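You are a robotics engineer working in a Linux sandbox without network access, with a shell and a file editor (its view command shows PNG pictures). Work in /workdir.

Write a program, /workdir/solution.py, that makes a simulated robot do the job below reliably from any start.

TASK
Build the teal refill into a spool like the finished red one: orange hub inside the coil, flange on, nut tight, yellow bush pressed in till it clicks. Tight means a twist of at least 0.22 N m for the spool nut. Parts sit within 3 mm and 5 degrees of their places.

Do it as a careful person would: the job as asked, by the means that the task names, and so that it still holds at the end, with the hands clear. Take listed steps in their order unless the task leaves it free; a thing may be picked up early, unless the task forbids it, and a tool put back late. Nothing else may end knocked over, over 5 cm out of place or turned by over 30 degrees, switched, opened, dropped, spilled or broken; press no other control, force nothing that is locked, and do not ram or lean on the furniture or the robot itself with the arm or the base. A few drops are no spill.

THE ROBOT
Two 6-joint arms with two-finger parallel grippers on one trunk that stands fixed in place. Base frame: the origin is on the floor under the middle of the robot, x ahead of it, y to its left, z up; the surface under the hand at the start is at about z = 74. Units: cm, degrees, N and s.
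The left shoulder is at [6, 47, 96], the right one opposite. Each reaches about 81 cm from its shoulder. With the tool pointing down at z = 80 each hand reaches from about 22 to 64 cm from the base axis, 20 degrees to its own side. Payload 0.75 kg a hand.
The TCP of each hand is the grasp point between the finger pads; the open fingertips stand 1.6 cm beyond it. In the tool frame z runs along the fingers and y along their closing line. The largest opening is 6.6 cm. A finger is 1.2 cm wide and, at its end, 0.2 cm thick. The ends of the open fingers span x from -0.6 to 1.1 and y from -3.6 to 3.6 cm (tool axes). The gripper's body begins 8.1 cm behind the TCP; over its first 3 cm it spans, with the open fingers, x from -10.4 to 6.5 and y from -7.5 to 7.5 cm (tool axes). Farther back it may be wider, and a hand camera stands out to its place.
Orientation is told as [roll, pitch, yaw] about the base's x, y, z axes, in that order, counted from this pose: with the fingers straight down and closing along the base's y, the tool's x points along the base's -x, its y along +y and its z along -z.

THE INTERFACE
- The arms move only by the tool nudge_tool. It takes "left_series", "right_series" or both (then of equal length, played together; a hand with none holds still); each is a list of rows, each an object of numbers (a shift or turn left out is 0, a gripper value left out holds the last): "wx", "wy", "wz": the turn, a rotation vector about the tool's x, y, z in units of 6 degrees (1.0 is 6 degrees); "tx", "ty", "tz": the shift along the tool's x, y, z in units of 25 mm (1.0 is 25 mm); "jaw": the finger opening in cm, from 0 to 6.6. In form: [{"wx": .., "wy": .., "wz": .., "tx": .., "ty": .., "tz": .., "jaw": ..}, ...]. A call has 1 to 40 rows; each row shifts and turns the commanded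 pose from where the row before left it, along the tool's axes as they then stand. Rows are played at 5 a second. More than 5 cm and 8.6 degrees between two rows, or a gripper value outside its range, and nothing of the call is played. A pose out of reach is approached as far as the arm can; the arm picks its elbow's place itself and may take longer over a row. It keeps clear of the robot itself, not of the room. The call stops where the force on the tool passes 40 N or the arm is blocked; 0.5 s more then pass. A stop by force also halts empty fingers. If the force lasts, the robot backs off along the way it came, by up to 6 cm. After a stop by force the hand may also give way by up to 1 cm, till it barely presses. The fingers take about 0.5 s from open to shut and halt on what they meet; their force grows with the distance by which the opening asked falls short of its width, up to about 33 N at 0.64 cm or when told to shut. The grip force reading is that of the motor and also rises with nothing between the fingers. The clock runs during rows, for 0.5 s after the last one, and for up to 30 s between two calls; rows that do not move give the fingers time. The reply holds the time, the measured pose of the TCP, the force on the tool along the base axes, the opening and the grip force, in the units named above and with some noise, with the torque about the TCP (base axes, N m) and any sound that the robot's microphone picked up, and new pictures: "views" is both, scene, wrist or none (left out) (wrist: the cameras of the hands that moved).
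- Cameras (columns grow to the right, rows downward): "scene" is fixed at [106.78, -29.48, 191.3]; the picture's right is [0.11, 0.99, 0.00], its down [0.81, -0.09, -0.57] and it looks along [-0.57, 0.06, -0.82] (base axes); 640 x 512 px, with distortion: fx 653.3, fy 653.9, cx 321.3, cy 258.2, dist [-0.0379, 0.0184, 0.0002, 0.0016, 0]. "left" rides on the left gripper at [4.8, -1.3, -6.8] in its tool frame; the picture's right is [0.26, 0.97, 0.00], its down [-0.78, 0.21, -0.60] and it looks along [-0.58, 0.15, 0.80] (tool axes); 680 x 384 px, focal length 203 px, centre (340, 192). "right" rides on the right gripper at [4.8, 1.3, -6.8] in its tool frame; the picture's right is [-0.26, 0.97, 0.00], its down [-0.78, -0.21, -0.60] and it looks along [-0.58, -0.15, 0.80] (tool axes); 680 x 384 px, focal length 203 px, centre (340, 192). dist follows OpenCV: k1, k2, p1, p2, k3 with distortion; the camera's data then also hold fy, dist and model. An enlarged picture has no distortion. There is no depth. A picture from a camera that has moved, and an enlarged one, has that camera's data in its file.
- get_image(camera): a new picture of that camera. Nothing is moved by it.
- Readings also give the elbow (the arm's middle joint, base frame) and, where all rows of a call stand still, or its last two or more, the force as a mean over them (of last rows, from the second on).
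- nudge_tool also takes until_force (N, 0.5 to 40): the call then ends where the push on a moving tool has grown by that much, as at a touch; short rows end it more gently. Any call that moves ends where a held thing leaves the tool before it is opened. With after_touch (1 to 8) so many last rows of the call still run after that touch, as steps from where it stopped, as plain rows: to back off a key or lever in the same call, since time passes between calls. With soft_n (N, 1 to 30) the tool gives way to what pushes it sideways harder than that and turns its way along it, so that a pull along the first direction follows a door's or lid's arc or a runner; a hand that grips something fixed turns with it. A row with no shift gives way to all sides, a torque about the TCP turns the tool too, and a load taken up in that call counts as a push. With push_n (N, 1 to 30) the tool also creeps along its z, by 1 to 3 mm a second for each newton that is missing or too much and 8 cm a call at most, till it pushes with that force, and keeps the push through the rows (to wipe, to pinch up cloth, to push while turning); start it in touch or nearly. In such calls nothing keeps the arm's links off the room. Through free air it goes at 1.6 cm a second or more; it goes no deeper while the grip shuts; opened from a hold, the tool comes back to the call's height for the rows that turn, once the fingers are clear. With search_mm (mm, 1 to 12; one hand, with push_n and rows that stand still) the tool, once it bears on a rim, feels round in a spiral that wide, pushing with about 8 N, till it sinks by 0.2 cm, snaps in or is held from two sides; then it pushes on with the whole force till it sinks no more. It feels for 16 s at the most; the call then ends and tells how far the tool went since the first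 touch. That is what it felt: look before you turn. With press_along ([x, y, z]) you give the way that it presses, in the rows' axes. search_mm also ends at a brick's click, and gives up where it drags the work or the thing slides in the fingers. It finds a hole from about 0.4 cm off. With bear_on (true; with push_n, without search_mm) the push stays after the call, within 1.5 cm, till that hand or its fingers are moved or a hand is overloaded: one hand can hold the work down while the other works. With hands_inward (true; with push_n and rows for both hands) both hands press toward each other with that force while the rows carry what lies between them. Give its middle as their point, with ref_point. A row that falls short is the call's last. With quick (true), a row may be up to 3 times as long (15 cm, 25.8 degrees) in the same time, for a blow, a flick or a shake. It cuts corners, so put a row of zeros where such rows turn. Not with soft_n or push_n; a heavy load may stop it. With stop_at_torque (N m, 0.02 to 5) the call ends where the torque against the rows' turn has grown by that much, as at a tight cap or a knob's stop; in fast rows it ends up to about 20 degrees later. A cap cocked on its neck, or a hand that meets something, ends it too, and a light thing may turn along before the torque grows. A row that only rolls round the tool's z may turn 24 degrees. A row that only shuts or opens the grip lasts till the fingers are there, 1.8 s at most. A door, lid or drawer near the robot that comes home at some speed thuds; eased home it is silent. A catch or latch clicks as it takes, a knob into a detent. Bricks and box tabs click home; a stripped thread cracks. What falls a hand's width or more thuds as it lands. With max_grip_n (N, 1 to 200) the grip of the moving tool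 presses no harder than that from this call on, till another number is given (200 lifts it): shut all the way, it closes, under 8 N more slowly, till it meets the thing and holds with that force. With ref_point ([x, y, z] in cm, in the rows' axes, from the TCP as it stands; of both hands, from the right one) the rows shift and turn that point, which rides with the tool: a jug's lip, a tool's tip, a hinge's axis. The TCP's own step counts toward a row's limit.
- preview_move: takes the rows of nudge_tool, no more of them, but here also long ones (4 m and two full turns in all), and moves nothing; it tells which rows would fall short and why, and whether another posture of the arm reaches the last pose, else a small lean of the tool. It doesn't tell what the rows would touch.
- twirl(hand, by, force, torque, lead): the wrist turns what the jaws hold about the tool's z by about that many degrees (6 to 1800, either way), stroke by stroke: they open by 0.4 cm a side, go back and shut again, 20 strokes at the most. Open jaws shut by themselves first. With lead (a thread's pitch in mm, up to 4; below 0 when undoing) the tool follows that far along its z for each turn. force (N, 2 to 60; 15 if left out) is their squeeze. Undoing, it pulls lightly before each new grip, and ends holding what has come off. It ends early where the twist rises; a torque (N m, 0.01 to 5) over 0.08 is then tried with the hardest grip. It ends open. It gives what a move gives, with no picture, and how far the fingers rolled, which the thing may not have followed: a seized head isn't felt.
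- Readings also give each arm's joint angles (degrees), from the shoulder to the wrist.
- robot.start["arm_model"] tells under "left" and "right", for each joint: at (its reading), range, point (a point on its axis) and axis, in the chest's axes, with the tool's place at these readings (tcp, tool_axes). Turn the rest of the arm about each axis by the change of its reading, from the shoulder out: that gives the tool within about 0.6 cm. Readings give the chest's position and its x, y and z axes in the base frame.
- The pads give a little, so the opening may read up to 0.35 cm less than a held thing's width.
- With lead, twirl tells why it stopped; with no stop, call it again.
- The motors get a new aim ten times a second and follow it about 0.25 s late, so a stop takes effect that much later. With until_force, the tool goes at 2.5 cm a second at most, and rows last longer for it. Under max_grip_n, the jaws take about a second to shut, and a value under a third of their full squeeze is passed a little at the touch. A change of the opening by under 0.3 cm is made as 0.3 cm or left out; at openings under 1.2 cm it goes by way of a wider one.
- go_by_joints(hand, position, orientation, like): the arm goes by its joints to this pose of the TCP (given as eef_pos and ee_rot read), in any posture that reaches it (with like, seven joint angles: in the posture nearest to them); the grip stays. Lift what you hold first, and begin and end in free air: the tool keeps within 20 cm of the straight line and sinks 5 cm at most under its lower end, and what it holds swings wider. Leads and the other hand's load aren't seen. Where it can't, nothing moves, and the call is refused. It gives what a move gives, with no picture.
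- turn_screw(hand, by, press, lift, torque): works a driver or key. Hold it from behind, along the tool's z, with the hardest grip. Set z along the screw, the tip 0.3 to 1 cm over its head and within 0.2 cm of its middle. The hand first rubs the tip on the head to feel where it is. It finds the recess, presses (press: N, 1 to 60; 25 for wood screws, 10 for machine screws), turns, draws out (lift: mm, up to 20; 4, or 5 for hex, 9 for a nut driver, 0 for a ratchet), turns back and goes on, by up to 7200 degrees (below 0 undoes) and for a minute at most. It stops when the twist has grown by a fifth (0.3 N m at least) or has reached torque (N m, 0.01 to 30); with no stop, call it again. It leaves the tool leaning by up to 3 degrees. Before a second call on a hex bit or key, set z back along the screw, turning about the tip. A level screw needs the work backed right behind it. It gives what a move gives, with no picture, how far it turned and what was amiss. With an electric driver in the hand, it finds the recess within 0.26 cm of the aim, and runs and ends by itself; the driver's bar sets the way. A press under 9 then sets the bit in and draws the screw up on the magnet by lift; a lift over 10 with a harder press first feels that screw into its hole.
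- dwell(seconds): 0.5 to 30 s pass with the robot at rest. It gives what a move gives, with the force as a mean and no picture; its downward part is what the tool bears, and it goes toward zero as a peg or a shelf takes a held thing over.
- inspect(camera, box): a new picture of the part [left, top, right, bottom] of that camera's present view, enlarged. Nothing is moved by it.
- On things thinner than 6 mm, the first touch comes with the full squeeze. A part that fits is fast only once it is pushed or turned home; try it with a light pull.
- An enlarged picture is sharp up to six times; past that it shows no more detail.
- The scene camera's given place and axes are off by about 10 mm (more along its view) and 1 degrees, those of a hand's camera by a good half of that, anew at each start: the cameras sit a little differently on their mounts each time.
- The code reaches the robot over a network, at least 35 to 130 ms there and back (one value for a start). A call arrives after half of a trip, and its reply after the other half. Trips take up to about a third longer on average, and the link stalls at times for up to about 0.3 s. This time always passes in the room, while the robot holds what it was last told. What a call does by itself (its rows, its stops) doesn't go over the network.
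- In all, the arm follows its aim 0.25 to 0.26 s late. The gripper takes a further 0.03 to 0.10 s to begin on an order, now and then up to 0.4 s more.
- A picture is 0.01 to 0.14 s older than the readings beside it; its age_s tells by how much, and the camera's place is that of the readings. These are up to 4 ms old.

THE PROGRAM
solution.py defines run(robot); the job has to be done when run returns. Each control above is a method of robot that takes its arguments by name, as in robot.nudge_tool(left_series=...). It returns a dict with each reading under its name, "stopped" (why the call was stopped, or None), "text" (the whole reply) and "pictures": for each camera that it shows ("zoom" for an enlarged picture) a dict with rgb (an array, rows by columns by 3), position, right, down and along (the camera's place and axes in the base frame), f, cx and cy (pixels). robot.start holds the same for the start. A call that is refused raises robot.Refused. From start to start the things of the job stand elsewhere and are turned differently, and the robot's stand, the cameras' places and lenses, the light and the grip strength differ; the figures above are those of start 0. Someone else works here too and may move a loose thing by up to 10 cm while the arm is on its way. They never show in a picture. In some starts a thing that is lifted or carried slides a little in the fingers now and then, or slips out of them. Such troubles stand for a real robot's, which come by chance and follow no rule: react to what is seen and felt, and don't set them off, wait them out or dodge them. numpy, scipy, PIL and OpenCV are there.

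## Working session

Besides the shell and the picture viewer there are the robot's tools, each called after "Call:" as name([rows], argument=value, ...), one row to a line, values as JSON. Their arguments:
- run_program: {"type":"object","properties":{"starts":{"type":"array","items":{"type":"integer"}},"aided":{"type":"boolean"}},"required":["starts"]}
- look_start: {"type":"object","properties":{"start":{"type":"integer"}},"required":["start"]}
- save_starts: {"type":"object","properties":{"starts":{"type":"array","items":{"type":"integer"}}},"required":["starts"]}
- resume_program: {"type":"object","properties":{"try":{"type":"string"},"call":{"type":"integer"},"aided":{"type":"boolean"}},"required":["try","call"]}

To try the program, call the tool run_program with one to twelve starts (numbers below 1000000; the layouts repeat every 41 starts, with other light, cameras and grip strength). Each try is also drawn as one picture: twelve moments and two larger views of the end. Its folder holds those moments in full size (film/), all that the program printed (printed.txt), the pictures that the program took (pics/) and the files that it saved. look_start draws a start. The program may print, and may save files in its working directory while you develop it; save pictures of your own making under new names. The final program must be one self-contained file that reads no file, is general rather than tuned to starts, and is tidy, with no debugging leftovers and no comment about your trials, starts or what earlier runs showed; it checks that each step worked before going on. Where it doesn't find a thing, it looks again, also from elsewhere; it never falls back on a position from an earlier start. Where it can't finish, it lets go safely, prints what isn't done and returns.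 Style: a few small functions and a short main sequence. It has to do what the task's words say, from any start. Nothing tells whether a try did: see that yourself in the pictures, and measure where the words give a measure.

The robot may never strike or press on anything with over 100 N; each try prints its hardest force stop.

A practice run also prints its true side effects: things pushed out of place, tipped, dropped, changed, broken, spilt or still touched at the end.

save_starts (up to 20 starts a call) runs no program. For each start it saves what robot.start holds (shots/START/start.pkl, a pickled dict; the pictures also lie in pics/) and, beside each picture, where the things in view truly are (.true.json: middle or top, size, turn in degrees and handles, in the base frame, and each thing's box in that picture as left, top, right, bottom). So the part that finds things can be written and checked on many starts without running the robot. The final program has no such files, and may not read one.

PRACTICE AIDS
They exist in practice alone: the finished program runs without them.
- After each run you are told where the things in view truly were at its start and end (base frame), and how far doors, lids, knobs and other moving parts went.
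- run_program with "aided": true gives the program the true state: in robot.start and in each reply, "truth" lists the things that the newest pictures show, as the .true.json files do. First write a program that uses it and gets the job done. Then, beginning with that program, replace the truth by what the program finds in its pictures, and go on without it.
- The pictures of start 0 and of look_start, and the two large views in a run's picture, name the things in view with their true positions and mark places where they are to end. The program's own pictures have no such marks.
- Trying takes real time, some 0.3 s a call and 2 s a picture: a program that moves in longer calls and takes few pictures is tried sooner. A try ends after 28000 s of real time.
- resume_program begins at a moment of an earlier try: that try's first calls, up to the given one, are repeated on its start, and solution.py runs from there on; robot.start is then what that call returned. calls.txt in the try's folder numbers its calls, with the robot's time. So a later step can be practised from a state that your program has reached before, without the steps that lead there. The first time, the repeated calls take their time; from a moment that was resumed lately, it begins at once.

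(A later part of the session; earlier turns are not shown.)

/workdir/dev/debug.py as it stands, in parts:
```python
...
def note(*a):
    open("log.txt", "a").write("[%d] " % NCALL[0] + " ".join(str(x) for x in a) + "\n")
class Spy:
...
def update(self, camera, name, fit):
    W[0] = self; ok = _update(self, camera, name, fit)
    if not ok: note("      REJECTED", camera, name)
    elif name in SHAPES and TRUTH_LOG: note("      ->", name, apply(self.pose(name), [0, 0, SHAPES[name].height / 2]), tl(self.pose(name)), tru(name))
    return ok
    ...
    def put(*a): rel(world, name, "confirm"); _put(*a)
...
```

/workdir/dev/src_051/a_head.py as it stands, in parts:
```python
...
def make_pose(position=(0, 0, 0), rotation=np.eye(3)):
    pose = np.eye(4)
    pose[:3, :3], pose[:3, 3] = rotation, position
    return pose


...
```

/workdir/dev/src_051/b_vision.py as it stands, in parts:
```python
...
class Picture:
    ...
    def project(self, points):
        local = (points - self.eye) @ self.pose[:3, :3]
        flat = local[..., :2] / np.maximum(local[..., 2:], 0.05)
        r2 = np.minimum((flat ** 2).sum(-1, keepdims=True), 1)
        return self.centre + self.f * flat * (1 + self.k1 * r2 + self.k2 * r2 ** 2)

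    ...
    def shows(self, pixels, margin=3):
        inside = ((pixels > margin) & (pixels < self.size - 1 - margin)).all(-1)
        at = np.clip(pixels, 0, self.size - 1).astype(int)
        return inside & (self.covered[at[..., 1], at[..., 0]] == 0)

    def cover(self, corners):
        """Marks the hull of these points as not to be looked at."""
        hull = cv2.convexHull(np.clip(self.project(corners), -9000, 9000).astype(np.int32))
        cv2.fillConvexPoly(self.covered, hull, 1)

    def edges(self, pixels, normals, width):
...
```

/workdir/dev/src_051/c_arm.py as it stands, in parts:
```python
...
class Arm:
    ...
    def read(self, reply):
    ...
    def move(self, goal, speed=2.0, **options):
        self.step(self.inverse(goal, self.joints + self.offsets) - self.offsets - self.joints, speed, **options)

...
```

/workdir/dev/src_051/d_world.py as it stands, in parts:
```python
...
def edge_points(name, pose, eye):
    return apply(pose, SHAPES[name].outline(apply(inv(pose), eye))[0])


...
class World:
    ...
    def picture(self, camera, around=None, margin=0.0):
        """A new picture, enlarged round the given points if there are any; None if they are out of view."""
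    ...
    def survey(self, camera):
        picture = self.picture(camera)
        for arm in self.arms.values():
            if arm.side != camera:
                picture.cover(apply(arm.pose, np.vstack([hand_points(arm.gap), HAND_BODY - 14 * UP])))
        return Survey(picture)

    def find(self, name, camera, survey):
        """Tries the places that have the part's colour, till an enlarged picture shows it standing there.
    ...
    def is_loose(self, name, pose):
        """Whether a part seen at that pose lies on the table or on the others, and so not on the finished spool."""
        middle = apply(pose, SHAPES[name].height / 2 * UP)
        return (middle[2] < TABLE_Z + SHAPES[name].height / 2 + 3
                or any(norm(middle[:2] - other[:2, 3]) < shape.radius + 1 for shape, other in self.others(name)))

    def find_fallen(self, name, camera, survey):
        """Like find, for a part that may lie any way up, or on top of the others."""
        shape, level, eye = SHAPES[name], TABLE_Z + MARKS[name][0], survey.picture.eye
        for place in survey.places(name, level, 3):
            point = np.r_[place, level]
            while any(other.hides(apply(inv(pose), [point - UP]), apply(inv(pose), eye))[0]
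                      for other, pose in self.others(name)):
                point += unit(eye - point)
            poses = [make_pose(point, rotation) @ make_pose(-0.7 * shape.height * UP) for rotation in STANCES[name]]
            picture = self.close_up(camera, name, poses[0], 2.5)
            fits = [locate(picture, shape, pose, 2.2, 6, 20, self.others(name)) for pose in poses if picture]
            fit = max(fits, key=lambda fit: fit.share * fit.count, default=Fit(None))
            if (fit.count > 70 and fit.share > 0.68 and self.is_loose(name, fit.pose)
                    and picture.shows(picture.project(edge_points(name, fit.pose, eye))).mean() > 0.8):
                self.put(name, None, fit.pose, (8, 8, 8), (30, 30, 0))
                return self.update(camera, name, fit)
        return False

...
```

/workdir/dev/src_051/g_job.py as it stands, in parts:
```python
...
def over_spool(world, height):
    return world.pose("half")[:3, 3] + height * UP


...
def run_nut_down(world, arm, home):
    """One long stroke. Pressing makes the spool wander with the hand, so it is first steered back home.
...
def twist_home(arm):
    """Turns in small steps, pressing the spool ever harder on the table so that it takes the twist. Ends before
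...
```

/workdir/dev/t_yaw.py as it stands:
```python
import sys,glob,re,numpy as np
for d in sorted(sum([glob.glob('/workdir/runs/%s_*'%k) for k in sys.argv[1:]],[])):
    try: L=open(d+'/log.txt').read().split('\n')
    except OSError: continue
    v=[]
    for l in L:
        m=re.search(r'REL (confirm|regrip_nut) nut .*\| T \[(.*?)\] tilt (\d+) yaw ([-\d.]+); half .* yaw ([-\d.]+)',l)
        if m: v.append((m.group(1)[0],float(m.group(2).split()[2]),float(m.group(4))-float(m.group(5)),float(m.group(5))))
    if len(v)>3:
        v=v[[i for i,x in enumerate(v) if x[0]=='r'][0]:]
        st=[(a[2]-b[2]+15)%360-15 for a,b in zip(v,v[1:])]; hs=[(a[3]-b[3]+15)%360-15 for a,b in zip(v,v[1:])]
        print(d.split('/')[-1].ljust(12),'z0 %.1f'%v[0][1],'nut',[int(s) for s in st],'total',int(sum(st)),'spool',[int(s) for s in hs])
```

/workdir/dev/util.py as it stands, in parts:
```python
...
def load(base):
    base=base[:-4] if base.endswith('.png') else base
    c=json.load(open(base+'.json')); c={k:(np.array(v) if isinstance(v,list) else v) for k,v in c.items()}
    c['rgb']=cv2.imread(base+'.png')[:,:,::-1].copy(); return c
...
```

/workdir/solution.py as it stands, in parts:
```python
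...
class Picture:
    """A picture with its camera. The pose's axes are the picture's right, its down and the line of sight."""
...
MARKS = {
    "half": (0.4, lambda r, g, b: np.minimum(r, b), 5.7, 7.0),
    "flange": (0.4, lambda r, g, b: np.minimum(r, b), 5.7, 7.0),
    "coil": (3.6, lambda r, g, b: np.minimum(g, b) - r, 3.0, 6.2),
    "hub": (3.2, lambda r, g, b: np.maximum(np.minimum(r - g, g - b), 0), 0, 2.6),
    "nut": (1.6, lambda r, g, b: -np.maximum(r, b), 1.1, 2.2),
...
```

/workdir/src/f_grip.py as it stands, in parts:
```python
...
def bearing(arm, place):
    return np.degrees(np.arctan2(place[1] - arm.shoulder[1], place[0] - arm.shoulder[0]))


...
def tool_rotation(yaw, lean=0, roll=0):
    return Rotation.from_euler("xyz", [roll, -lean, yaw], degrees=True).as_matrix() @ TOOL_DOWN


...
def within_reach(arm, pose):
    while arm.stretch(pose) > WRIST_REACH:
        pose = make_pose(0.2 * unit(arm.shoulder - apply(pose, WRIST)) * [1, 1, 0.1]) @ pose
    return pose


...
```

```bash
cd /workdir; cat src/g_job.py; cat dev/debug.py
```

```text
# ---------------------------------------------------------------- the job

# Heights of a part's underside on the spool: just before it meets a close fit, where it is let go, where it then rests.
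STACK = {"coil": (1.7, 0.45, 0.45), "hub": (7.9, 3.25, 1.05), "flange": (6.0, 4.05, 4.05),
         "nut": (7.9, 6.4, 6.4), "bush": (7.9, 6.75, 6.75)}
NUT_SEAT, BUSH_SEAT = 5.75, 6.6
PITCH = 0.2
TIGHT = 0.3  # N m at the wrist's motor: the nut's 0.22 and the joint's own friction
SURE = 0.4  # by so much in all the noisy readings have to pass that


def over_spool(world, height):
    return world.pose("half")[:3, 3] + height * UP


def on_spool(world, name):
    """How far a part is off the spool's axis, how high it is and how much it tilts."""
    pose = inv(world.pose("half")) @ world.pose(name)
    return norm(pose[:2, 3]), pose[2, 3], angle(pose[:3, 2], UP)


def widest_on_spool(world):
    return next((name for name in ("flange", "coil") if name in world.mounted), "half")


def see_spool(world, camera):
    return any([world.look(camera, name) for name in dict.fromkeys([widest_on_spool(world), "half"])])


def spool_was_touched(world):
    """The spool may have slid on the table, and the loose parts on it within their play."""
    world.may_have_slid("half", 0.3)
    if world.mounted:
        world.may_have_slid(widest_on_spool(world), 0.1)


def search(world, name):
    """Looks for a part all over the table: with the scene camera, then from above with each hand's camera."""
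    find = world.find if name == widest_on_spool(world) else world.find_fallen
    if find(name, "scene", world.survey("scene")):
        return
    for side, y in ("right", -50), ("right", -20), ("left", 15):
        arm, place = world.arms[side], np.array([36, y, 100])
        arm.move(within_reach(arm, make_pose(place, tool_rotation(bearing(arm, place) / 2, 18))), 3)
        found = find(name, side, world.survey(side))
        park(arm)
        if found:
            return
    raise Trouble(f"the {name} cannot be found")


def get_ready(world):
    for arm in world.arms.values():
        arm.jaw(6.6)
        park(arm)
    survey = world.survey("scene")
    for name in SHAPES:
        world.find(name, "scene", survey)
    for side in SIDES:
        world.calibrate(side)
    for name in SHAPES:
        if name not in world.local:
            with contextlib.suppress(Trouble):
                search(world, name)
    require("half" in world.local, "the spool half cannot be found")


def fetch(world, arm, name):
    """Takes a part with the right hand; one that lies too far away is first handed on by the left."""
    def plan(easy=False):
        return plan_grip(world, arm, name, over_spool(world, STACK[name][1]), 9.6 - STACK[name][1], easy)

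    if toppled(world.pose(name)):
        stand_up(world, name)
    if not plan(easy=True):
        park(arm)
        left, spot = world.arms["left"], free_spot(world, name)
        grip = plan_grip(world, left, name, spot)
        if grip:
            move_to_spot(world, left, name, grip, spot)
            park(left)
    pick(world, arm, name, plan())


def carry_to_spool(world, arm, name):
    """Stops beside the spindle, where the hand's camera sees it past the part, then goes over it."""
    side = 1 if world.local[name][1, 3] > 1 else -1
    for side in side, side, -side:
        above = over_spool(world, 9.6)
        aside = holding_at(world, arm, name, above)[:3, :2] @ [2, side * max(SHAPES[name].radius + 2.7, arm.gap + 2.5)]
        bring(world, arm, name, above + aside * [1, 1, 0])
        if see_spool(world, arm.side):
            return bring(world, arm, name, over_spool(world, 9.6), 1.5)
        park(arm)
        search(world, widest_on_spool(world))
    raise Trouble("the spool is not seen")


def got_down(world, arm, name):
    """Looks at the part and the spool after they have met. Tells whether the part is where it can be let go."""
    world.may_have_slid("half", 0.3)
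    check_hold(world, arm, name)
    return on_spool(world, name)[1] < STACK[name][1] + 0.35


def lower(world, arm, name):
    """Lines the part up just above its fit and lowers it. A flat part that catches is moved round in a spiral;
    the coil and the hub would tip in the fingers. Tells whether it went on."""
    gate, rest, _ = STACK[name]
    bring(world, arm, name, over_spool(world, gate + 0.7), 1)
    see_spool(world, arm.side)
    sink(world, arm, name, over_spool(world, gate))
    arm.settle(holding_at(world, arm, name, over_spool(world, gate)), world.local[name][:3, 3], upward=0.2)
    sink(world, arm, name, over_spool(world, rest))
    arm.relax()
    if got_down(world, arm, name):
        return True
    if name not in ("coil", "hub"):
        arm.press(5, search_mm=4)
        arm.press(1)
    return got_down(world, arm, name)


def sits_on_spool(world, name, height):
    off, z, tilt = on_spool(world, name)
    return off < 0.35 and z < height + 0.22 and tilt < 3.5


def confirm(world, arm, name, height):
    """Checks that a part that was let go sits on the spool's axis, no higher than that."""
    spool_was_touched(world)
    see_spool(world, arm.side)
    require(world.look(arm.side, name), f"the {name} is not seen on the spool")
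    require(sits_on_spool(world, name, height), f"the {name} does not sit right")
    spin = np.arctan2(*(inv(world.pose("half")) @ world.pose(name))[1::-1, 0])
    play = 0.12 if name in ("coil", "flange") else 0.04
    world.put(name, "half", make_pose(min(on_spool(world, name)[1], height) * UP, turn(spin * UP)),
              (play, play, 0.06), (0.3, 0.3, 0))


def draw_half_near(world, name):
    """Brings the spool half to where the right hand can stand upright over it."""
    arm = world.arms["right"]
    if distance_from(arm, world.pose(name)) > 54.5:
        spot = free_spot(world, name, arm)
        move_to_spot(world, arm, name, plan_grip(world, arm, name, spot), spot)


def put_on(world, name):
    arm = world.arms["right"]
    if name not in world.local:
        search(world, name)
    if on_spool(world, name)[0] < 2.5:
        hover_over_spool(world, arm, 6.6)
        world.look(arm.side, name)
    if not sits_on_spool(world, name, STACK[name][2]):
        fetch(world, arm, name)
        arm.heard_click = False
        for tried in itertools.count(1):
            carry_to_spool(world, arm, name)
            if lower(world, arm, name):
                break
            lift(arm, 9.6 - on_spool(world, name)[1], 1)
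            world.may_have_slid("half", 0.4)
            require(tried < 5, f"the {name} does not go on")
        release(world, arm, name, "half")
        world.local[name][2, 3] -= STACK[name][1] - STACK[name][2]
        world.loosen(name, [0, 0, 0.2 * (STACK[name][1] - STACK[name][2]), 0, 0, 0])
    confirm(world, arm, name, STACK[name][2])
    world.mounted.append(name)


def upright_over_spool(world, height, yaw, point=TIP * UP):
    """The upright tool's pose with a point of it on the spool's axis at that height."""
    return make_pose(over_spool(world, height) - tool_rotation(yaw) @ point, tool_rotation(yaw))


def hover_over_spool(world, arm, opening):
    """Brings the empty hand over the spindle and looks at the spool from there."""
    arm.jaw(opening)
    for height in 13, 10.3:
        yaw = bearing(arm, over_spool(world, 0))
        arm.move(within_reach(arm, upright_over_spool(world, height, yaw)))
        require(see_spool(world, arm.side), "the spool is not where it was")


def regrip_nut(world, arm):
    """Rolls the open hand back as far as it goes and shuts it on two opposite lobes of the nut."""
    def goal():
        yaw, lobe = (np.degrees(np.arctan2(pose[1, 0], pose[0, 0])) for pose in (arm.pose, world.pose("nut")))
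        return upright_over_spool(world, on_spool(world, "nut")[1] + 0.95, yaw + 180 + wrap(lobe - yaw, 45))

    arm.roll_to(-148)
    spool_was_touched(world)
    require(see_spool(world, arm.side) and world.look(arm.side, "nut"), "the nut is not seen on the spindle")
    arm.move(goal(), 1)
    arm.settle(goal(), TIP * UP, 0.07, 0.12, 1.0)
    arm.jaw(0)
    require(abs(arm.gap - GRIPS["nut"][2]) < 0.3, "the fingers did not shut on the nut")


def run_nut_down(world, arm, home):
    """One long stroke. Pressing makes the spool wander with the hand, so it is first steered back home.
    Tells whether the nut has met the flange."""
    before, start = arm.pose[:3, 3], arm.roll
    arm.roll_to(165, (home - over_spool(world, 0)) * [1, 1, 0], push_n=12)
    world.local["half"][:2, 3] += (arm.pose[:3, 3] - before)[:2]
    height = world.local["nut"][2, 3] - PITCH * (arm.roll - start) / 360
    world.local["nut"][2, 3] = max(height, NUT_SEAT)
    world.loosen("nut", [0, 0, 0.08, 0, 0, 0])
    return height < NUT_SEAT + (0.08 if arm.twist > 0.22 else -0.12)


def twist_home(arm):
    """Turns in small steps, pressing the spool ever harder on the table so that it takes the twist. Ends before
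    the fingers, which slide under that push, reach the flange. Tells by how much in all the twists passed TIGHT."""
    floor, surplus = arm.pose[2, 3] - 0.62, 0.0
    for step in range(11):
        arm.roll_to(arm.roll + (4 if step else 12), push_n=min(14 + 2 * step, 22))
        if arm.pose[2, 3] < floor:
            break
        surplus += max(arm.twist - TIGHT, 0)
        if surplus > SURE:
            break
    return surplus


def tighten(world, name):
    arm = world.arms["right"]
    hover_over_spool(world, arm, 6.4)
    home, seated, surpluses = over_spool(world, 0), False, []
    for _ in range(12):
        regrip_nut(world, arm)
        if seated:
            surpluses.append(twist_home(arm))
        seated = surpluses[-1] > 0 if seated else run_nut_down(world, arm, home)
        arm.ease_off(6.4)
        if sum(surpluses) > SURE:
            lift(arm, 3)
            arm.roll_to(0)
            world.may_have_slid("half", 0.5)
            return confirm(world, arm, name, NUT_SEAT)
    raise Trouble("the nut does not get tight")


def press_in(world, name):
    """Presses on the bush's head with the fingertips, harder each time, till it clicks."""
    arm = world.arms["right"]
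    hover_over_spool(world, arm, 4.5)
    goal = upright_over_spool(world, 9.0, bearing(arm, over_spool(world, 0)), TIP)
    arm.jaw(1.3)
    arm.move(goal, 1)
    arm.settle(goal, TIP, 0.08, 0.15, 1.5)
    for push in 12, 20, 25, 28:
        arm.play([{}] * 8, push_n=push)
        if arm.heard_click:
            break
    arm.ease_off(1.3)
    lift(arm, 2)
    arm.jaw(4.5)
    world.may_have_slid("half", 0.6)
    require(arm.heard_click, "the bush did not click")
    confirm(world, arm, name, BUSH_SEAT)


def recover(world, name, recalibrate):
    """After a mishap: frees the hands and looks for the part and the spool anew."""
    clear_hands(world)
    for side in SIDES if recalibrate else ():
        world.arms[side].jaw(6.6)
        world.calibrate(side)
    if name in STACK and name not in world.mounted:
        world.local.pop(name, None)
        search(world, name)
    spool_was_touched(world)
    if not see_spool(world, "scene"):
        search(world, widest_on_spool(world))


def attempt(world, step, name, tries=8):
    for tried in range(1, tries + 1):
        try:
            if tried > 1:
                recover(world, name, tried % 3 == 1)
            return step(world, name)
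        except (Trouble, world.robot.Refused):
            if tried == tries:
                raise


STEPS = [(draw_half_near, "half", "spool half within reach"), (put_on, "coil", "coil on the spool half"),
         (put_on, "hub", "hub inside the coil"), (put_on, "flange", "flange on"), (put_on, "nut", "nut on the spindle"),
         (tighten, "nut", "nut tight"), (put_on, "bush", "bush in the spindle"), (press_in, "bush", "bush clicked home")]


def run(robot):
    world, to_do = World(robot), list(STEPS)
    try:
        get_ready(world)
        while to_do:
            attempt(world, *to_do[0][:2])
            to_do.pop(0)
    except (Trouble, robot.Refused) as trouble:
        print(f"Stopped: {trouble}. Not done: {', '.join(what for _, _, what in to_do)}.")
    try:
        clear_hands(world)
    except (Trouble, robot.Refused) as trouble:
        print(f"The hands are not clear: {trouble}.")

# ---- development hooks
np.set_printoptions(suppress=True, precision=2, linewidth=200)
import pickle
LOG = []; NPIC = [0]; NCALL = [0]; W = [None]
def note(*a):
    open("log.txt", "a").write("[%d] " % NCALL[0] + " ".join(str(x) for x in a) + "\n")
class Spy:
    def __init__(s, r): s.r = r; s.start = r.start; s.Refused = r.Refused; s.truth = {}; s.take(r.start)
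    def take(s, o):
        for t in o.get("truth") or []: s.truth[t["name"].split()[-1]] = t
    def __getattr__(s, n):
        f = getattr(s.r, n)
        def g(**k):
            o = f(**k); NCALL[0] += n != "preview_move"; s.take(o)
            if o.get("clock", 0) > 1200: raise RuntimeError("dev time guard")
            if n not in ("inspect", "get_image", "preview_move"):
                side = k.get("hand") or ("left" if "left_series" in k else "right")
                extra = [l for l in o["text"].split("\n") if not l.startswith(("clock", "left_", "right_", "chest", "left joints", "right joints", "stopped"))]
                extra = [e for e in extra if e.strip() and not e.startswith("stops so")]
                opts = {a: b for a, b in k.items() if "series" not in a and a != "press_along"}
                open("calls.log", "a").write("[%d] t%.1f %s %s n%d %s p%s r%s F%s T%s gap %s gf %s\n" % (NCALL[0], o["clock"], n[:5], side[0], len(k.get(side + "_series", [])), opts or "", o[side+"_eef_pos"], o[side+"_ee_rot"], o[side+"_ft_force"], o[side+"_ft_torque"], o[side+"_finger_gap"], o[side+"_finger_force"]))
                pickle.dump((NCALL[0], n, side, k, {a: b for a, b in o.items() if a not in ("pictures", "truth")}), open("moves.pkl", "ab"))
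                if extra or o["stopped"]: note("  !!", n, opts, (o["stopped"] or "")[:110], [e[:150] for e in extra])
            return o
        return g
def tl(P): return np.degrees(swing(UP, P[:3, 2]))[:2]
def tru(name):
    t = W[0].robot.truth.get(name)
    return "" if not t else "TRUE %s foot %s tilt %s yaw %s" % (t["centre"], t["foot_top_z"][0], t["tilt"], t["yaw"])
_locate = locate
def locate(picture, shape, pose, reach, depth, tilt, blockers=()):
    fit = _locate(picture, shape, pose, reach, depth, tilt, blockers)
    if tilt == 20 and fit.share < 0.62 and pose[2, 2] < 0.9999: return fit
    name = ([k for k, v in SHAPES.items() if v is shape] or ["other"])[0]
    im = picture.rgb[:, :, ::-1].copy(); im[picture.covered > 0] = im[picture.covered > 0] // 2 + np.uint8([40, 0, 0])
    for P, col in ((pose, (0, 0, 255)), (fit.pose, (0, 255, 0))):
        for u, v in visible_outline(picture, shape, P, blockers)[1]: cv2.circle(im, (int(u*16), int(v*16)), 14, col, -1, cv2.LINE_AA, 4)
    cv2.putText(im, "%s %.2f %d b%.2f" % (name, fit.share, fit.count, fit.bore), (5, 45), 0, 0.9, (255, 0, 255), 2)
    NPIC[0] += 1; cv2.imwrite("fit%03d.jpg" % NPIC[0], im)
    note("   fit%03d %s %s sh%.2f n%d b%.2f reach%.1f d%s tilt%s" % (NPIC[0], "scene" if picture.size[1] > 400 else "wrist", name, fit.share, fit.count, fit.bore, reach, fit.pose[:3, 3] - pose[:3, 3], tl(fit.pose)))
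    return fit
_update = World.update
def update(self, camera, name, fit):
    W[0] = self; ok = _update(self, camera, name, fit)
    if not ok: note("      REJECTED", camera, name)
    elif name in SHAPES and TRUTH_LOG: note("      ->", name, apply(self.pose(name), [0, 0, SHAPES[name].height / 2]), tl(self.pose(name)), tru(name))
    return ok
World.update = update
TRUTH_LOG = False
_settle = Arm.settle
def settle(self, goal, point, *a, **k):
    n = NCALL[0]; e0 = difference(goal @ make_pose(point), self.pose @ make_pose(point)); _settle(self, goal, point, *a, **k)
    e = difference(goal @ make_pose(point), self.pose @ make_pose(point))
    note("   settle %d: %s -> %s %s" % (NCALL[0] - n, e0[:3], e[:3], np.degrees(e[3:]).round(1)))
Arm.settle = settle

def trel(name):
    T = W[0].robot.truth
    if name not in T or "half" not in T: return ""
    d = np.array(T[name]["centre"]) - T["half"]["centre"] + [0, 0, 3.8 - SHAPES[name].height / 2]
    return "%s tilt %s yaw %s; half %s yaw %s" % (d, T[name]["tilt"], T[name]["yaw"], T["half"]["centre"][:2], T["half"]["yaw"])
def rel(w, name, tag=""):
    P = inv(w.pose("half")) @ w.pose(name); note("  REL", tag, name, P[:3, 3], tl(P), "| T", trel(name))
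def traced(fn, show):
    def g(*a, **k):
        note(fn.__name__.upper(), *[x if not isinstance(x, Arm) else x.side for x in a if not isinstance(x, World)])
        try: return fn(*a, **k)
        except Trouble as t: note("TROUBLE in", fn.__name__, t); raise
        finally:
            if show and "half" in W[0].local: rel(W[0], show if show != 1 else [x for x in a if isinstance(x, str)][0], fn.__name__)
    return g
for _n, _s in dict(pick=0, move_to_spot=0, search=0, carry_to_spool=1, lower=1, regrip_nut="nut", recover=0, stand_up=0, put_on=0, tighten=0, press_in=0, draw_half_near=0, set_down=0, got_down=1).items(): globals()[_n] = traced(globals()[_n], _s)
STEPS = [(globals()[f.__name__], a, b) for f, a, b in STEPS]
_roll_to = Arm.roll_to
def roll_to(self, *a, **k):
    r = _roll_to(self, *a, **k)
    if k: note("   roll", k, "q6 %.1f twist %.2f z %.2f" % (self.roll, self.twist, self.pose[2, 3]), self.reply["right_ft_force"])
    return r
Arm.roll_to = roll_to
_confirm = confirm
def confirm(world, arm, name, height):
    _put = world.put
    def put(*a): rel(world, name, "confirm"); _put(*a)
    world.put = put
    try: _confirm(world, arm, name, height)
    except Trouble as t: rel(world, name, "confirm FAILED " + str(t)); raise
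    finally: del world.put
_init = World.__init__
def init(self, robot): W[0] = self; _init(self, Spy(robot))
World.__init__ = init
```

```bash
cd /workdir; ls shots | wc -l; python3 - <<'E'
import json,glob
f=sorted(glob.glob('shots/479/pics/*scene*.true.json'))
print(f)
for t in json.load(open(f[0])) if isinstance(json.load(open(f[0])),list) else json.load(open(f[0])).items(): print(str(t)[:260])
E
cat dev/drop.py; cat dev/lg.sh
```

```text
180
['shots/479/pics/000_scene.true.json']
('time_s', 0.0)
('things', [{'name': 'empty spool half', 'centre': [35.9, -34.6, 77.8], 'size': [14.0, 14.0, 7.6], 'yaw': 128.0, 'tilt': 0, 'foot_top_z': [74.0, 81.6], 'box': [297, 279, 379, 346]}, {'name': 'teal refill coil', 'centre': [39.7, -14.9, 75.8], 'size': [12.4, 12.

# ---- practice only: lets each part fall once on its way to the spool
DROP = {"hub", "flange", "nut", "bush"}
_carry = carry_to_spool
def carry_to_spool(world, arm, name):
    if name in DROP:
        DROP.discard(name)
        rng = np.random.default_rng(int(abs(world.robot.start["left_eef_pos"][0]) * 100) + len(DROP))
        off = rng.choice([1.0, 0.6, 0.25]) * max(SHAPES[name].radius + 2.7, arm.gap + 2.5)
        above = over_spool(world, 9.6)
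        aside = holding_at(world, arm, name, above)[:3, :2] @ [2 * min(off / 5, 1), (1 if world.local[name][1, 3] > 1 else -1) * off]
        bring(world, arm, name, above + aside * [1, 1, 0])
        note("DROP", name, "off %.1f" % off)
        arm.play([{"jaw": 6.6}, {}, {}, {}, {}], max_grip_n=200)
        if name == "coil": arm.move(raised(arm.pose, 3))
        arm.jaw(0)
        check_hold(world, arm, name)
    return _carry(world, arm, name)
_search = search
def search(world, name):
    _search(world, name); P = world.pose(name)
    note("   FOUND", name, apply(P, [0, 0, SHAPES[name].height / 2]), "tilt %.0f" % angle(P[:3, 2], UP), tru(name))
_mts = move_to_spot
def move_to_spot(world, arm, name, *a):
    _mts(world, arm, name, *a); P = world.pose(name)
    note("   LAID", name, apply(P, [0, 0, SHAPES[name].height / 2]), "tilt %.0f" % angle(P[:3, 2], UP), tru(name))
#!/bin/bash
# lg.sh run_dir : troubles and key lines
for d in "$@"; do echo "== $d"; grep -E "TROUBLE|!!|FAILED|REJECTED|RECOVER|STAND_UP|DROP|FOUND|LAID|SEARCH" $d/log.txt | awk '{k=$1; if ($2=="TROUBLE" && k==p) next; p=($2=="TROUBLE")?k:""; print}' | cut -c1-170 | head -${N:-14}; echo "  twists: $(grep -o "twist [-0-9.]*\|REGRIP" $d/log.txt | sed 's/twist //; s/REGRIP/|/' | tr '\n' ' ')"; done
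```

View /workdir/start0/pics/000_scene.png

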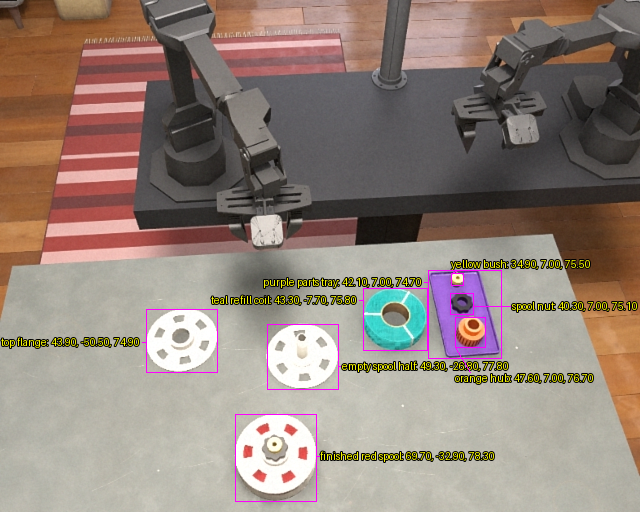

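```bash
cd /workdir; cat > dev/t_col.py <<'E'
import sys,glob,json,pickle,numpy as np,cv2
sys.path.insert(0,'.')
import solution as S
res={k:[] for k in('hub','nut','bush')}
for d in sorted(glob.glob('shots/*')):
    st=pickle.load(open(d+'/start.pkl','rb'))
    for cam in ('scene',):
        P=S.Picture(st['pictures'][cam])
        T=json.load(open(glob.glob(d+'/pics/*%s*.true.json'%cam)[0]))['things']
        for t in T:
            n=t['name'].split()[-1]
            if n in res:
                l,tp,r,b=t['box']; cx,cy=(l+r)//2,(tp+b)//2
                sh=S.MARKS[n][1](*cv2.split(P.tone))
                m=np.zeros(sh.shape,np.uint8); cv2.ellipse(m,(cx,cy),(int((r-l)*.4),int((b-tp)*.4)),0,0,360,1,-1)
                crop=np.zeros(sh.shape,bool); crop[max(cy-36,0):cy+36,max(cx-45,0):cx+45]=1
                res[n].append((np.percentile(sh[m>0],75)-np.median(sh[crop]),d))
for n,v in res.items():
    v.sort(); print(n,len(v),[(round(float(a)),d[6:]) for a,d in v[:8]],'median',round(float(v[len(v)//2][0])))
E
python3 dev/t_col.py; ls -d runs/05[1-8]*; grep -n "bush" runs/057*479*/log.txt 2>/dev/null | head -5; ls runs | tail -5
```

```text
hub 180 [(8, '14'), (17, '15'), (17, '601'), (18, '438'), (19, '437'), (21, '472'), (22, '422'), (23, '423')] median 47
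nut 180 [(27, '294'), (44, '15'), (44, '601'), (48, '472'), (51, '420'), (51, '258'), (51, '291'), (52, '252')] median 85
bush 180 [(10, '600'), (10, '223'), (12, '554'), (13, '166'), (13, '435'), (13, '437'), (13, '246'), (14, '251')] median 45
runs/051_start166
runs/051_start171
runs/051_start211
runs/051_start218
runs/051_start219
runs/051_start292
runs/051_start294
runs/051_start296
runs/051_start304
runs/051_start428
runs/051_start46
runs/051_start97
runs/052_start166
runs/052_start217
runs/052_start261
runs/052_start52
runs/053_start65
runs/053_start67
runs/057_start434
runs/057_start438
runs/057_start479
runs/057_start554
runs/057_start555
runs/057_start600
runs/057_start601
runs/057_start602
runs/057_start637
runs/057_start638
runs/057_start641
runs/057_start642
runs/058_start69
8:[13]    fit008 scene bush sh0.31 n55 b0.24 reach1.8 d[ 0.82  1.42 -0.79] tilt[-0.11 -1.01]
9:[14]    fit009 scene bush sh0.26 n31 b0.24 reach1.8 d[-0.61 -0.41 -0.4 ] tilt[0.29 0.19]
10:[15]    fit010 scene bush sh0.24 n11 b0.00 reach1.8 d[-0.19 -2.43  2.23] tilt[-0.02  0.17]
11:[16]    fit011 scene bush sh0.35 n62 b0.38 reach1.8 d[ 1.91  3.49 -0.53] tilt[-0.44 -1.09]
12:[17]    fit012 scene bush sh0.16 n6 b0.00 reach1.8 d[ 0.05  0.27 -0.51] tilt[ 0.04 -0.09]
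057_start637
057_start638
057_start641
057_start642
058_start69
```

```bash
cd /workdir; N=9 dev/lg.sh runs/057_start637; grep -E "REL regrip|TIGHTEN|TROUBLE" runs/057_start637/log.txt | sed 's/.*REL regrip_nut nut.*| T//' | cut -c1-130; for d in runs/05[127]_*; do echo -n "$(grep -c REGRIP $d/log.txt) "; done
```

```text
== runs/057_start637
[191] TROUBLE in pick the nut is not where it was
[191] RECOVER nut False
[195] SEARCH nut
[440] TROUBLE in tighten the nut does not get tight
[440] RECOVER nut False
[566] RECOVER nut False
[683]   !! nudge_tool {'push_n': 12}  ['heard: snap']
  twists: | 0.03 | -0.05 | 0.02 | 0.20 | 0.22 | 0.04 0.30 0.27 0.26 0.17 0.22 0.06 | 0.24 | -0.14 -0.03 0.06 0.06 0.19 0.22 0.32 | 0.27 | -0.17 0.03 0.23 0.13 0.21 0.32 0.30 0.22 | -0.00 0.21 0.06 0.28 0.30 0.32 0.26 0.27 | 0.04 0.28 0.40 0.25 0.20 0.17 0.19 | 0.34 | 0.09 0.29 0.19 0.31 0.17 0.25 0.19 | 0.01 -0.01 0.18 0.28 0.34 0.20 0.21 0.34 | -0.04 0.00 0.13 0.11 0.25 0.22 0.37 0.42 0.48 | 0.01 0.25 0.26 0.23 0.16 0.23 0.32 0.08 | -0.06 0.08 0.10 0.22 0.27 0.28 0.24 0.33 | | 0.34 | 0.09 0.23 0.23 0.26 0.37 0.23 0.33 0.34 | 0.04 0.20 0.29 0.36 0.29 0.45 0.30 0.42 0.44 
[191] TROUBLE in pick the nut is not where it was
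[191] TROUBLE in move_to_spot the nut is not where it was
[191] TROUBLE in put_on the nut is not where it was
[272] TIGHTEN nut
 [0.  0.  6.4] tilt 0 yaw -146.0; half [52.5, -33.8] yaw -11.0
 [0.  0.  6.2] tilt 0 yaw -72.0; half [52.8, -33.6] yaw -9.0
 [0. 0. 6.] tilt 0 yaw -41.0; half [53.6, -33.6] yaw -14.0
 [0.  0.  5.9] tilt 0 yaw 15.0; half [53.3, -33.6] yaw -14.0
 [0.  0.  5.8] tilt 0 yaw 53.0; half [53.3, -34.0] yaw -169.0
 [0.  0.  5.8] tilt 0 yaw 108.0; half [53.4, -34.1] yaw -113.0
 [0.  0.  5.8] tilt 0 yaw 81.0; half [53.9, -33.8] yaw -139.0
 [0.  0.  5.8] tilt 0 yaw 143.0; half [53.8, -34.0] yaw -77.0
 [0.  0.  5.8] tilt 0 yaw 118.0; half [54.5, -33.9] yaw -100.0
 [0.  0.  5.8] tilt 0 yaw 145.0; half [53.3, -34.3] yaw -73.0
 [0.  0.  5.8] tilt 0 yaw 118.0; half [53.9, -34.2] yaw -99.0
 [0.  0.  5.8] tilt 0 yaw 84.0; half [55.1, -34.0] yaw -134.0
[440] TROUBLE in tighten the nut does not get tight
[446] TIGHTEN nut
 [0.  0.  5.8] tilt 0 yaw 55.0; half [55.8, -34.0] yaw -162.0
 [0.  0.  5.8] tilt 0 yaw 107.0; half [56.7, -34.3] yaw -110.0
 [0.  0.  5.8] tilt 0 yaw 75.0; half [57.4, -34.3] yaw -142.0
 [0.  0.  5.8] tilt 0 yaw 40.0; half [58.9, -34.3] yaw -177.0
 [0.  0.  5.8] tilt 0 yaw 6.0; half [59.5, -34.4] yaw 150.0
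 [0.  0.  5.8] tilt 0 yaw -26.0; half [60.6, -34.2] yaw 118.0
 [0.  0.  5.7] tilt 0 yaw -53.0; half [60.9, -34.4] yaw 91.0
[573] TIGHTEN nut
 [0.  0.  5.8] tilt 0 yaw -53.0; half [61.0, -34.1] yaw 91.0
 [0.  0.  5.8] tilt 0 yaw 16.0; half [61.5, -34.2] yaw 160.0
 [0.  0.  5.8] tilt 0 yaw -18.0; half [62.2, -34.3] yaw 126.0
0 6 5 5 5 7 7 6 5 6 5 5 5 5 6 5 5 6 5 5 5 5 6 6 22 5 5 8 
```

```bash
cd /workdir; cp -r src dev/src_058; python3 - <<'E'
import re
def sub(f,a,b):
    s=open(f).read(); assert s.count(a)==1,(f,a,s.count(a)); open(f,'w').write(s.replace(a,b))
sub('src/b_vision.py','''    def cover(self, corners):
        """Marks the hull of these points as not to be looked at."""
        hull = cv2.convexHull(np.clip(self.project(corners), -9000, 9000).astype(np.int32))
        cv2.fillConvexPoly(self.covered, hull, 1)
''','''    def hull(self, points):
        """A mask of the hull of these points."""
        corners = cv2.convexHull(np.clip(self.project(points), -9000, 9000).astype(np.int32))
        return cv2.fillConvexPoly(np.zeros_like(self.covered), corners, 1)

    def cover(self, points):
        """Marks the hull of these points as not to be looked at."""
        self.covered |= self.hull(points)

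    def stands_out(self, points, colour):
        """How much more of a colour there is in the hull of these points than in the picture as a whole."""
        shade = colour(*cv2.split(self.tone))
        return np.percentile(shade[self.hull(points) > 0], 75) - np.median(shade)
''')
sub('src/d_world.py','''            if (fit.count > 70 and fit.share > 0.68 and self.is_loose(name, fit.pose)
                    and picture.shows(picture.project(edge_points(name, fit.pose, eye))).mean() > 0.8):
                self.put(name, None, fit.pose, (8, 8, 8), (30, 30, 0))
                return self.update(camera, name, fit)
''','''            if fit.count <= 70 or fit.share <= 0.68 or not self.is_loose(name, fit.pose):
                continue
            edges = edge_points(name, fit.pose, eye)
            if (picture.shows(picture.project(edges)).mean() > 0.8
                    and (shape.radius > 3 or picture.stands_out(edges, MARKS[name][1]) > 6)):
                self.put(name, None, fit.pose, (8, 8, 8), (30, 30, 0))
                return self.update(camera, name, fit)
''')
sub('src/g_job.py','''    """Looks for a part all over the table: with the scene camera, then from above with each hand's camera."""''',
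'''    """Looks for a part all over the table with the scene camera. Then each hand, which may have hidden it,
    goes elsewhere and looks as well."""''')
sub('src/g_job.py','''        arm, place = world.arms[side], np.array([36, y, 100])
        arm.move(within_reach(arm, make_pose(place, tool_rotation(bearing(arm, place) / 2, 18))), 3)
        found = find(name, side, world.survey(side))
''','''        arm, place = world.arms[side], np.array([32, y, 100])
        arm.move(within_reach(arm, make_pose(place, tool_rotation(bearing(arm, place) / 2, 10))), 3)
        found = any(find(name, camera, world.survey(camera)) for camera in (side, "scene"))
''')
sub('src/g_job.py','''        if seated:
            surpluses.append(twist_home(arm))
        seated = surpluses[-1] > 0 if seated else run_nut_down(world, arm, home)
''','''        if seated and norm(home - over_spool(world, 0)) < 3:
            surpluses.append(twist_home(arm))
            seated = surpluses[-1] > 0
        else:
            seated = run_nut_down(world, arm, home)
''')
E
cat >> dev/debug.py <<'E'
_stands = Picture.stands_out
def stands_out(self, points, colour):
    v = _stands(self, points, colour); note("   COLOUR %.1f at" % v, points.mean(0)); return v
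Picture.stands_out = stands_out
E
sed -i 's/|SEARCH"/|SEARCH|COLOUR"/' dev/lg.sh
dev/build.sh abcdefg dev/debug.py
```

```text
(no output)
```

Call:
run_program(starts=[479,637,21,166], aided=true)

```text
start 479: the program ran to its end; ended at 643 s after 340 calls; force stops 0; side effects: none; picture: runs/059_start479/film.png
truly, at the start (base frame, cm): empty spool half middle [35.9, -34.6, 77.8], turned 128.0 degrees; teal refill coil middle [39.7, -14.9, 75.8], turned -24.0 degrees; orange hub middle [44.1, 3.0, 76.7], turned -83.0 degrees; top flange middle [42.5, -56.3, 74.9], turned 86.0 degrees; spool nut middle [36.8, 2.0, 75.1], turned -83.0 degrees; yellow bush middle [31.5, 1.3, 75.5], turned -83.0 degrees; purple parts tray middle [38.6, 2.3, 74.7], turned -83.0 degrees; finished red spool middle [64.6, -42.6, 78.3], turned -94.0 degrees
truly, at the end (base frame, cm): empty spool half middle [36.9, -33.8, 77.8], turned -67.0 degrees; teal refill coil middle [36.9, -33.9, 76.2], turned 114.0 degrees; orange hub middle [36.9, -33.8, 77.3], turned 59.0 degrees; top flange middle [37.0, -33.8, 78.9], turned -53.0 degrees; spool nut middle [36.9, -33.8, 80.5], turned 39.0 degrees; yellow bush middle [36.9, -33.8, 81.6], turned -143.0 degrees; purple parts tray middle [38.6, 2.2, 74.7], turned -82.0 degrees; finished red spool middle [64.6, -42.6, 78.3], turned -94.0 degrees

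start 637: the program ran to its end; ended at 650 s after 525 calls; force stops 0; side effects: none; picture: runs/059_start637/film.png
truly, at the start (base frame, cm): empty spool half middle [52.4, -33.8, 77.8], turned -11.0 degrees; teal refill coil middle [55.0, -10.7, 75.8], turned 59.0 degrees; orange hub middle [57.3, 7.6, 76.7], turned -84.0 degrees; top flange middle [45.8, -55.5, 74.9], turned 120.0 degrees; spool nut middle [50.0, 6.8, 75.1], turned -84.0 degrees; yellow bush middle [44.7, 6.3, 75.5], turned -84.0 degrees; purple parts tray middle [51.8, 7.0, 74.7], turned -84.0 degrees
truly, at the end (base frame, cm): empty spool half middle [54.0, -35.1, 77.8], turned 176.0 degrees; teal refill coil middle [53.9, -35.2, 76.2], turned -136.0 degrees; orange hub middle [54.0, -35.1, 77.3], turned 69.0 degrees; top flange middle [54.0, -35.0, 78.9], turned 9.0 degrees; spool nut middle [54.0, -35.1, 80.5], turned 19.0 degrees; yellow bush middle [54.0, -35.1, 81.6], turned -141.0 degrees; purple parts tray middle [51.9, 7.0, 74.7], turned -84.0 degrees

start 21: the program ran to its end; ended at 1112 s after 595 calls; force stops 2, the hardest at 40 N; side effects: none; picture: runs/059_start21/film.png
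truly, at the start (base frame, cm): empty spool half middle [56.1, -25.1, 77.8], turned -5.0 degrees; teal refill coil middle [59.7, -4.9, 75.8], turned 124.0 degrees; orange hub middle [59.5, 11.4, 76.7], turned -93.0 degrees; top flange middle [55.9, -46.7, 74.9], turned -122.0 degrees; spool nut middle [52.3, 11.7, 75.1], turned -93.0 degrees; yellow bush middle [46.9, 12.0, 75.5], turned -93.0 degrees
truly, at the end (base frame, cm): empty spool half middle [57.4, -24.9, 77.8], turned 149.0 degrees; teal refill coil middle [57.4, -24.8, 76.2], turned -102.0 degrees; orange hub middle [57.4, -24.9, 77.3], turned 6.0 degrees; top flange middle [57.3, -24.9, 78.9], turned 57.0 degrees; spool nut middle [57.4, -24.9, 80.5], turned -8.0 degrees; yellow bush middle [57.4, -24.9, 81.6], turned -146.0 degrees; purple parts tray middle [54.3, 11.5, 74.7], turned -92.0 degrees

start 166: the program ran to its end; ended at 580 s after 455 calls; force stops 0; side effects: none; picture: runs/059_start166/film.png
truly, at the start (base frame, cm): empty spool half middle [53.5, -32.4, 77.8], turned 97.0 degrees; teal refill coil middle [54.0, -7.7, 75.8], turned 86.0 degrees; orange hub middle [58.4, 7.7, 76.7], turned -84.0 degrees; top flange middle [60.2, -50.0, 74.9], turned -81.0 degrees; spool nut middle [51.2, 7.0, 75.1], turned -84.0 degrees; yellow bush middle [45.8, 6.4, 75.5], turned -84.0 degrees
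truly, at the end (base frame, cm): empty spool half middle [55.0, -32.3, 77.8], turned -88.0 degrees; teal refill coil middle [55.0, -32.2, 76.2], turned -118.0 degrees; top flange middle [55.1, -32.2, 78.9], turned 114.0 degrees; spool nut middle [55.0, -32.3, 80.5], turned 17.0 degrees; yellow bush middle [55.0, -32.3, 81.6], turned -141.0 degrees
```

```bash
cd /workdir; N=30 dev/lg.sh runs/059_*; cat runs/059_*/printed.txt; python3 dev/t_yaw.py 059
```

```text
== runs/059_start166
[405]   !! nudge_tool {'push_n': 5, 'search_mm': 4}  ['the right tool went since the first touch: [-0.01, -0.02, -0.01]']
[444]   !! nudge_tool {'push_n': 12}  ['heard: snap']
  twists: | 0.08 | 0.11 | 0.01 | 0.37 | 0.01 0.25 0.14 0.30 0.35 0.45 0.48 0.55 
== runs/059_start21
[35] SEARCH half
[60] SEARCH bush
[87]    COLOUR 46.5 at [46.55 12.57 76.66]
[132]   !! nudge_tool {} stopped in row 5 (left hand): the force on the tool passed its limit at 40 N (the readings are from after the  []
[132] TROUBLE in pick the left hand fell short: stopped in row 5 (left hand): the force on the tool passed its limit at 40 N (the readings are from after the stop); the c
[132] RECOVER coil False
[133]   !! nudge_tool {} stopped in row 6 (left hand): the force on the tool passed its limit at 40 N (the readings are from after the  []
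[141] SEARCH coil
[182]       REJECTED right half
[369] TROUBLE in pick the nut is not where it was
[369] RECOVER nut False
[373] SEARCH nut
[375]    COLOUR 124.8 at [38.41 -8.01 74.36]
[584]   !! nudge_tool {'push_n': 12}  ['heard: snap']
  twists: | 0.05 | 0.06 | 0.09 | 0.22 | 0.03 0.19 0.23 0.15 0.28 0.41 0.40 | 0.03 0.16 0.27 0.27 0.41 0.35 0.34 0.45 0.46 
== runs/059_start479
[25]       REJECTED left half
[32] SEARCH bush
[35]    COLOUR 0.1 at [88.47 43.43 74.75]
[44]    COLOUR 0.1 at [88.54 43.61 74.66]
[49]    COLOUR 93.9 at [31.24  1.45 76.23]
[55] TROUBLE in pick the coil is not where it was
[55] RECOVER coil False
[59] SEARCH coil
[329]   !! nudge_tool {'push_n': 12}  ['heard: snap']
  twists: | 0.11 | 0.12 | -0.02 | 0.41 | 0.03 0.22 0.26 0.44 0.32 0.36 0.64 
== runs/059_start637
[82]       REJECTED left hub
[153]   !! nudge_tool {} stopped in row 5 (right hand): the held thing left the tool; the commanded pose is now the measured one []
[153] TROUBLE in pick the right hand fell short: stopped in row 5 (right hand): the held thing left the tool; the commanded pose is now the measured one
[153] RECOVER flange False
[157] SEARCH flange
[473]   !! nudge_tool {'push_n': 5, 'search_mm': 4}  ['the right tool went since the first touch: [-0.07, -0.17, -0.1]']
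[514]   !! nudge_tool {'push_n': 12}  ['heard: snap']
  twists: | 0.07 | 0.03 | -0.06 | 0.30 | -0.09 -0.14 0.01 0.05 0.09 0.30 | 0.27 | 0.08 0.25 0.26 0.32 0.29 0.39 0.15 | 0.05 0.11 0.13 0.27 0.31 0.26 0.23 0.46 0.17 | -0.07 0.02 0.15 0.19 0.13 0.25 0.18 0.29 | 0.18 | -0.04 0.13 0.13 0.31 0.27 0.21 0.38 0.37 0.26 
059_start166 z0 6.4 nut [302, 317, 311, 169, 2] total 1101 spool [3, 3, -1, 152, 29]
059_start21  z0 6.4 nut [287, 322, 306, 183, 4, 0] total 1102 spool [2, 3, 0, 140, 20, 41]
059_start479 z0 6.4 nut [305, 321, 306, 151, 3] total 1086 spool [0, 4, 0, 169, 22]
059_start637 z0 6.4 nut [289, 318, 309, 183, 0, 1, 2, 1, 0, 0, 0] total 1103 spool [4, 2, -1, 137, 21, 285, 27, 39, 29, 317, 33]
```

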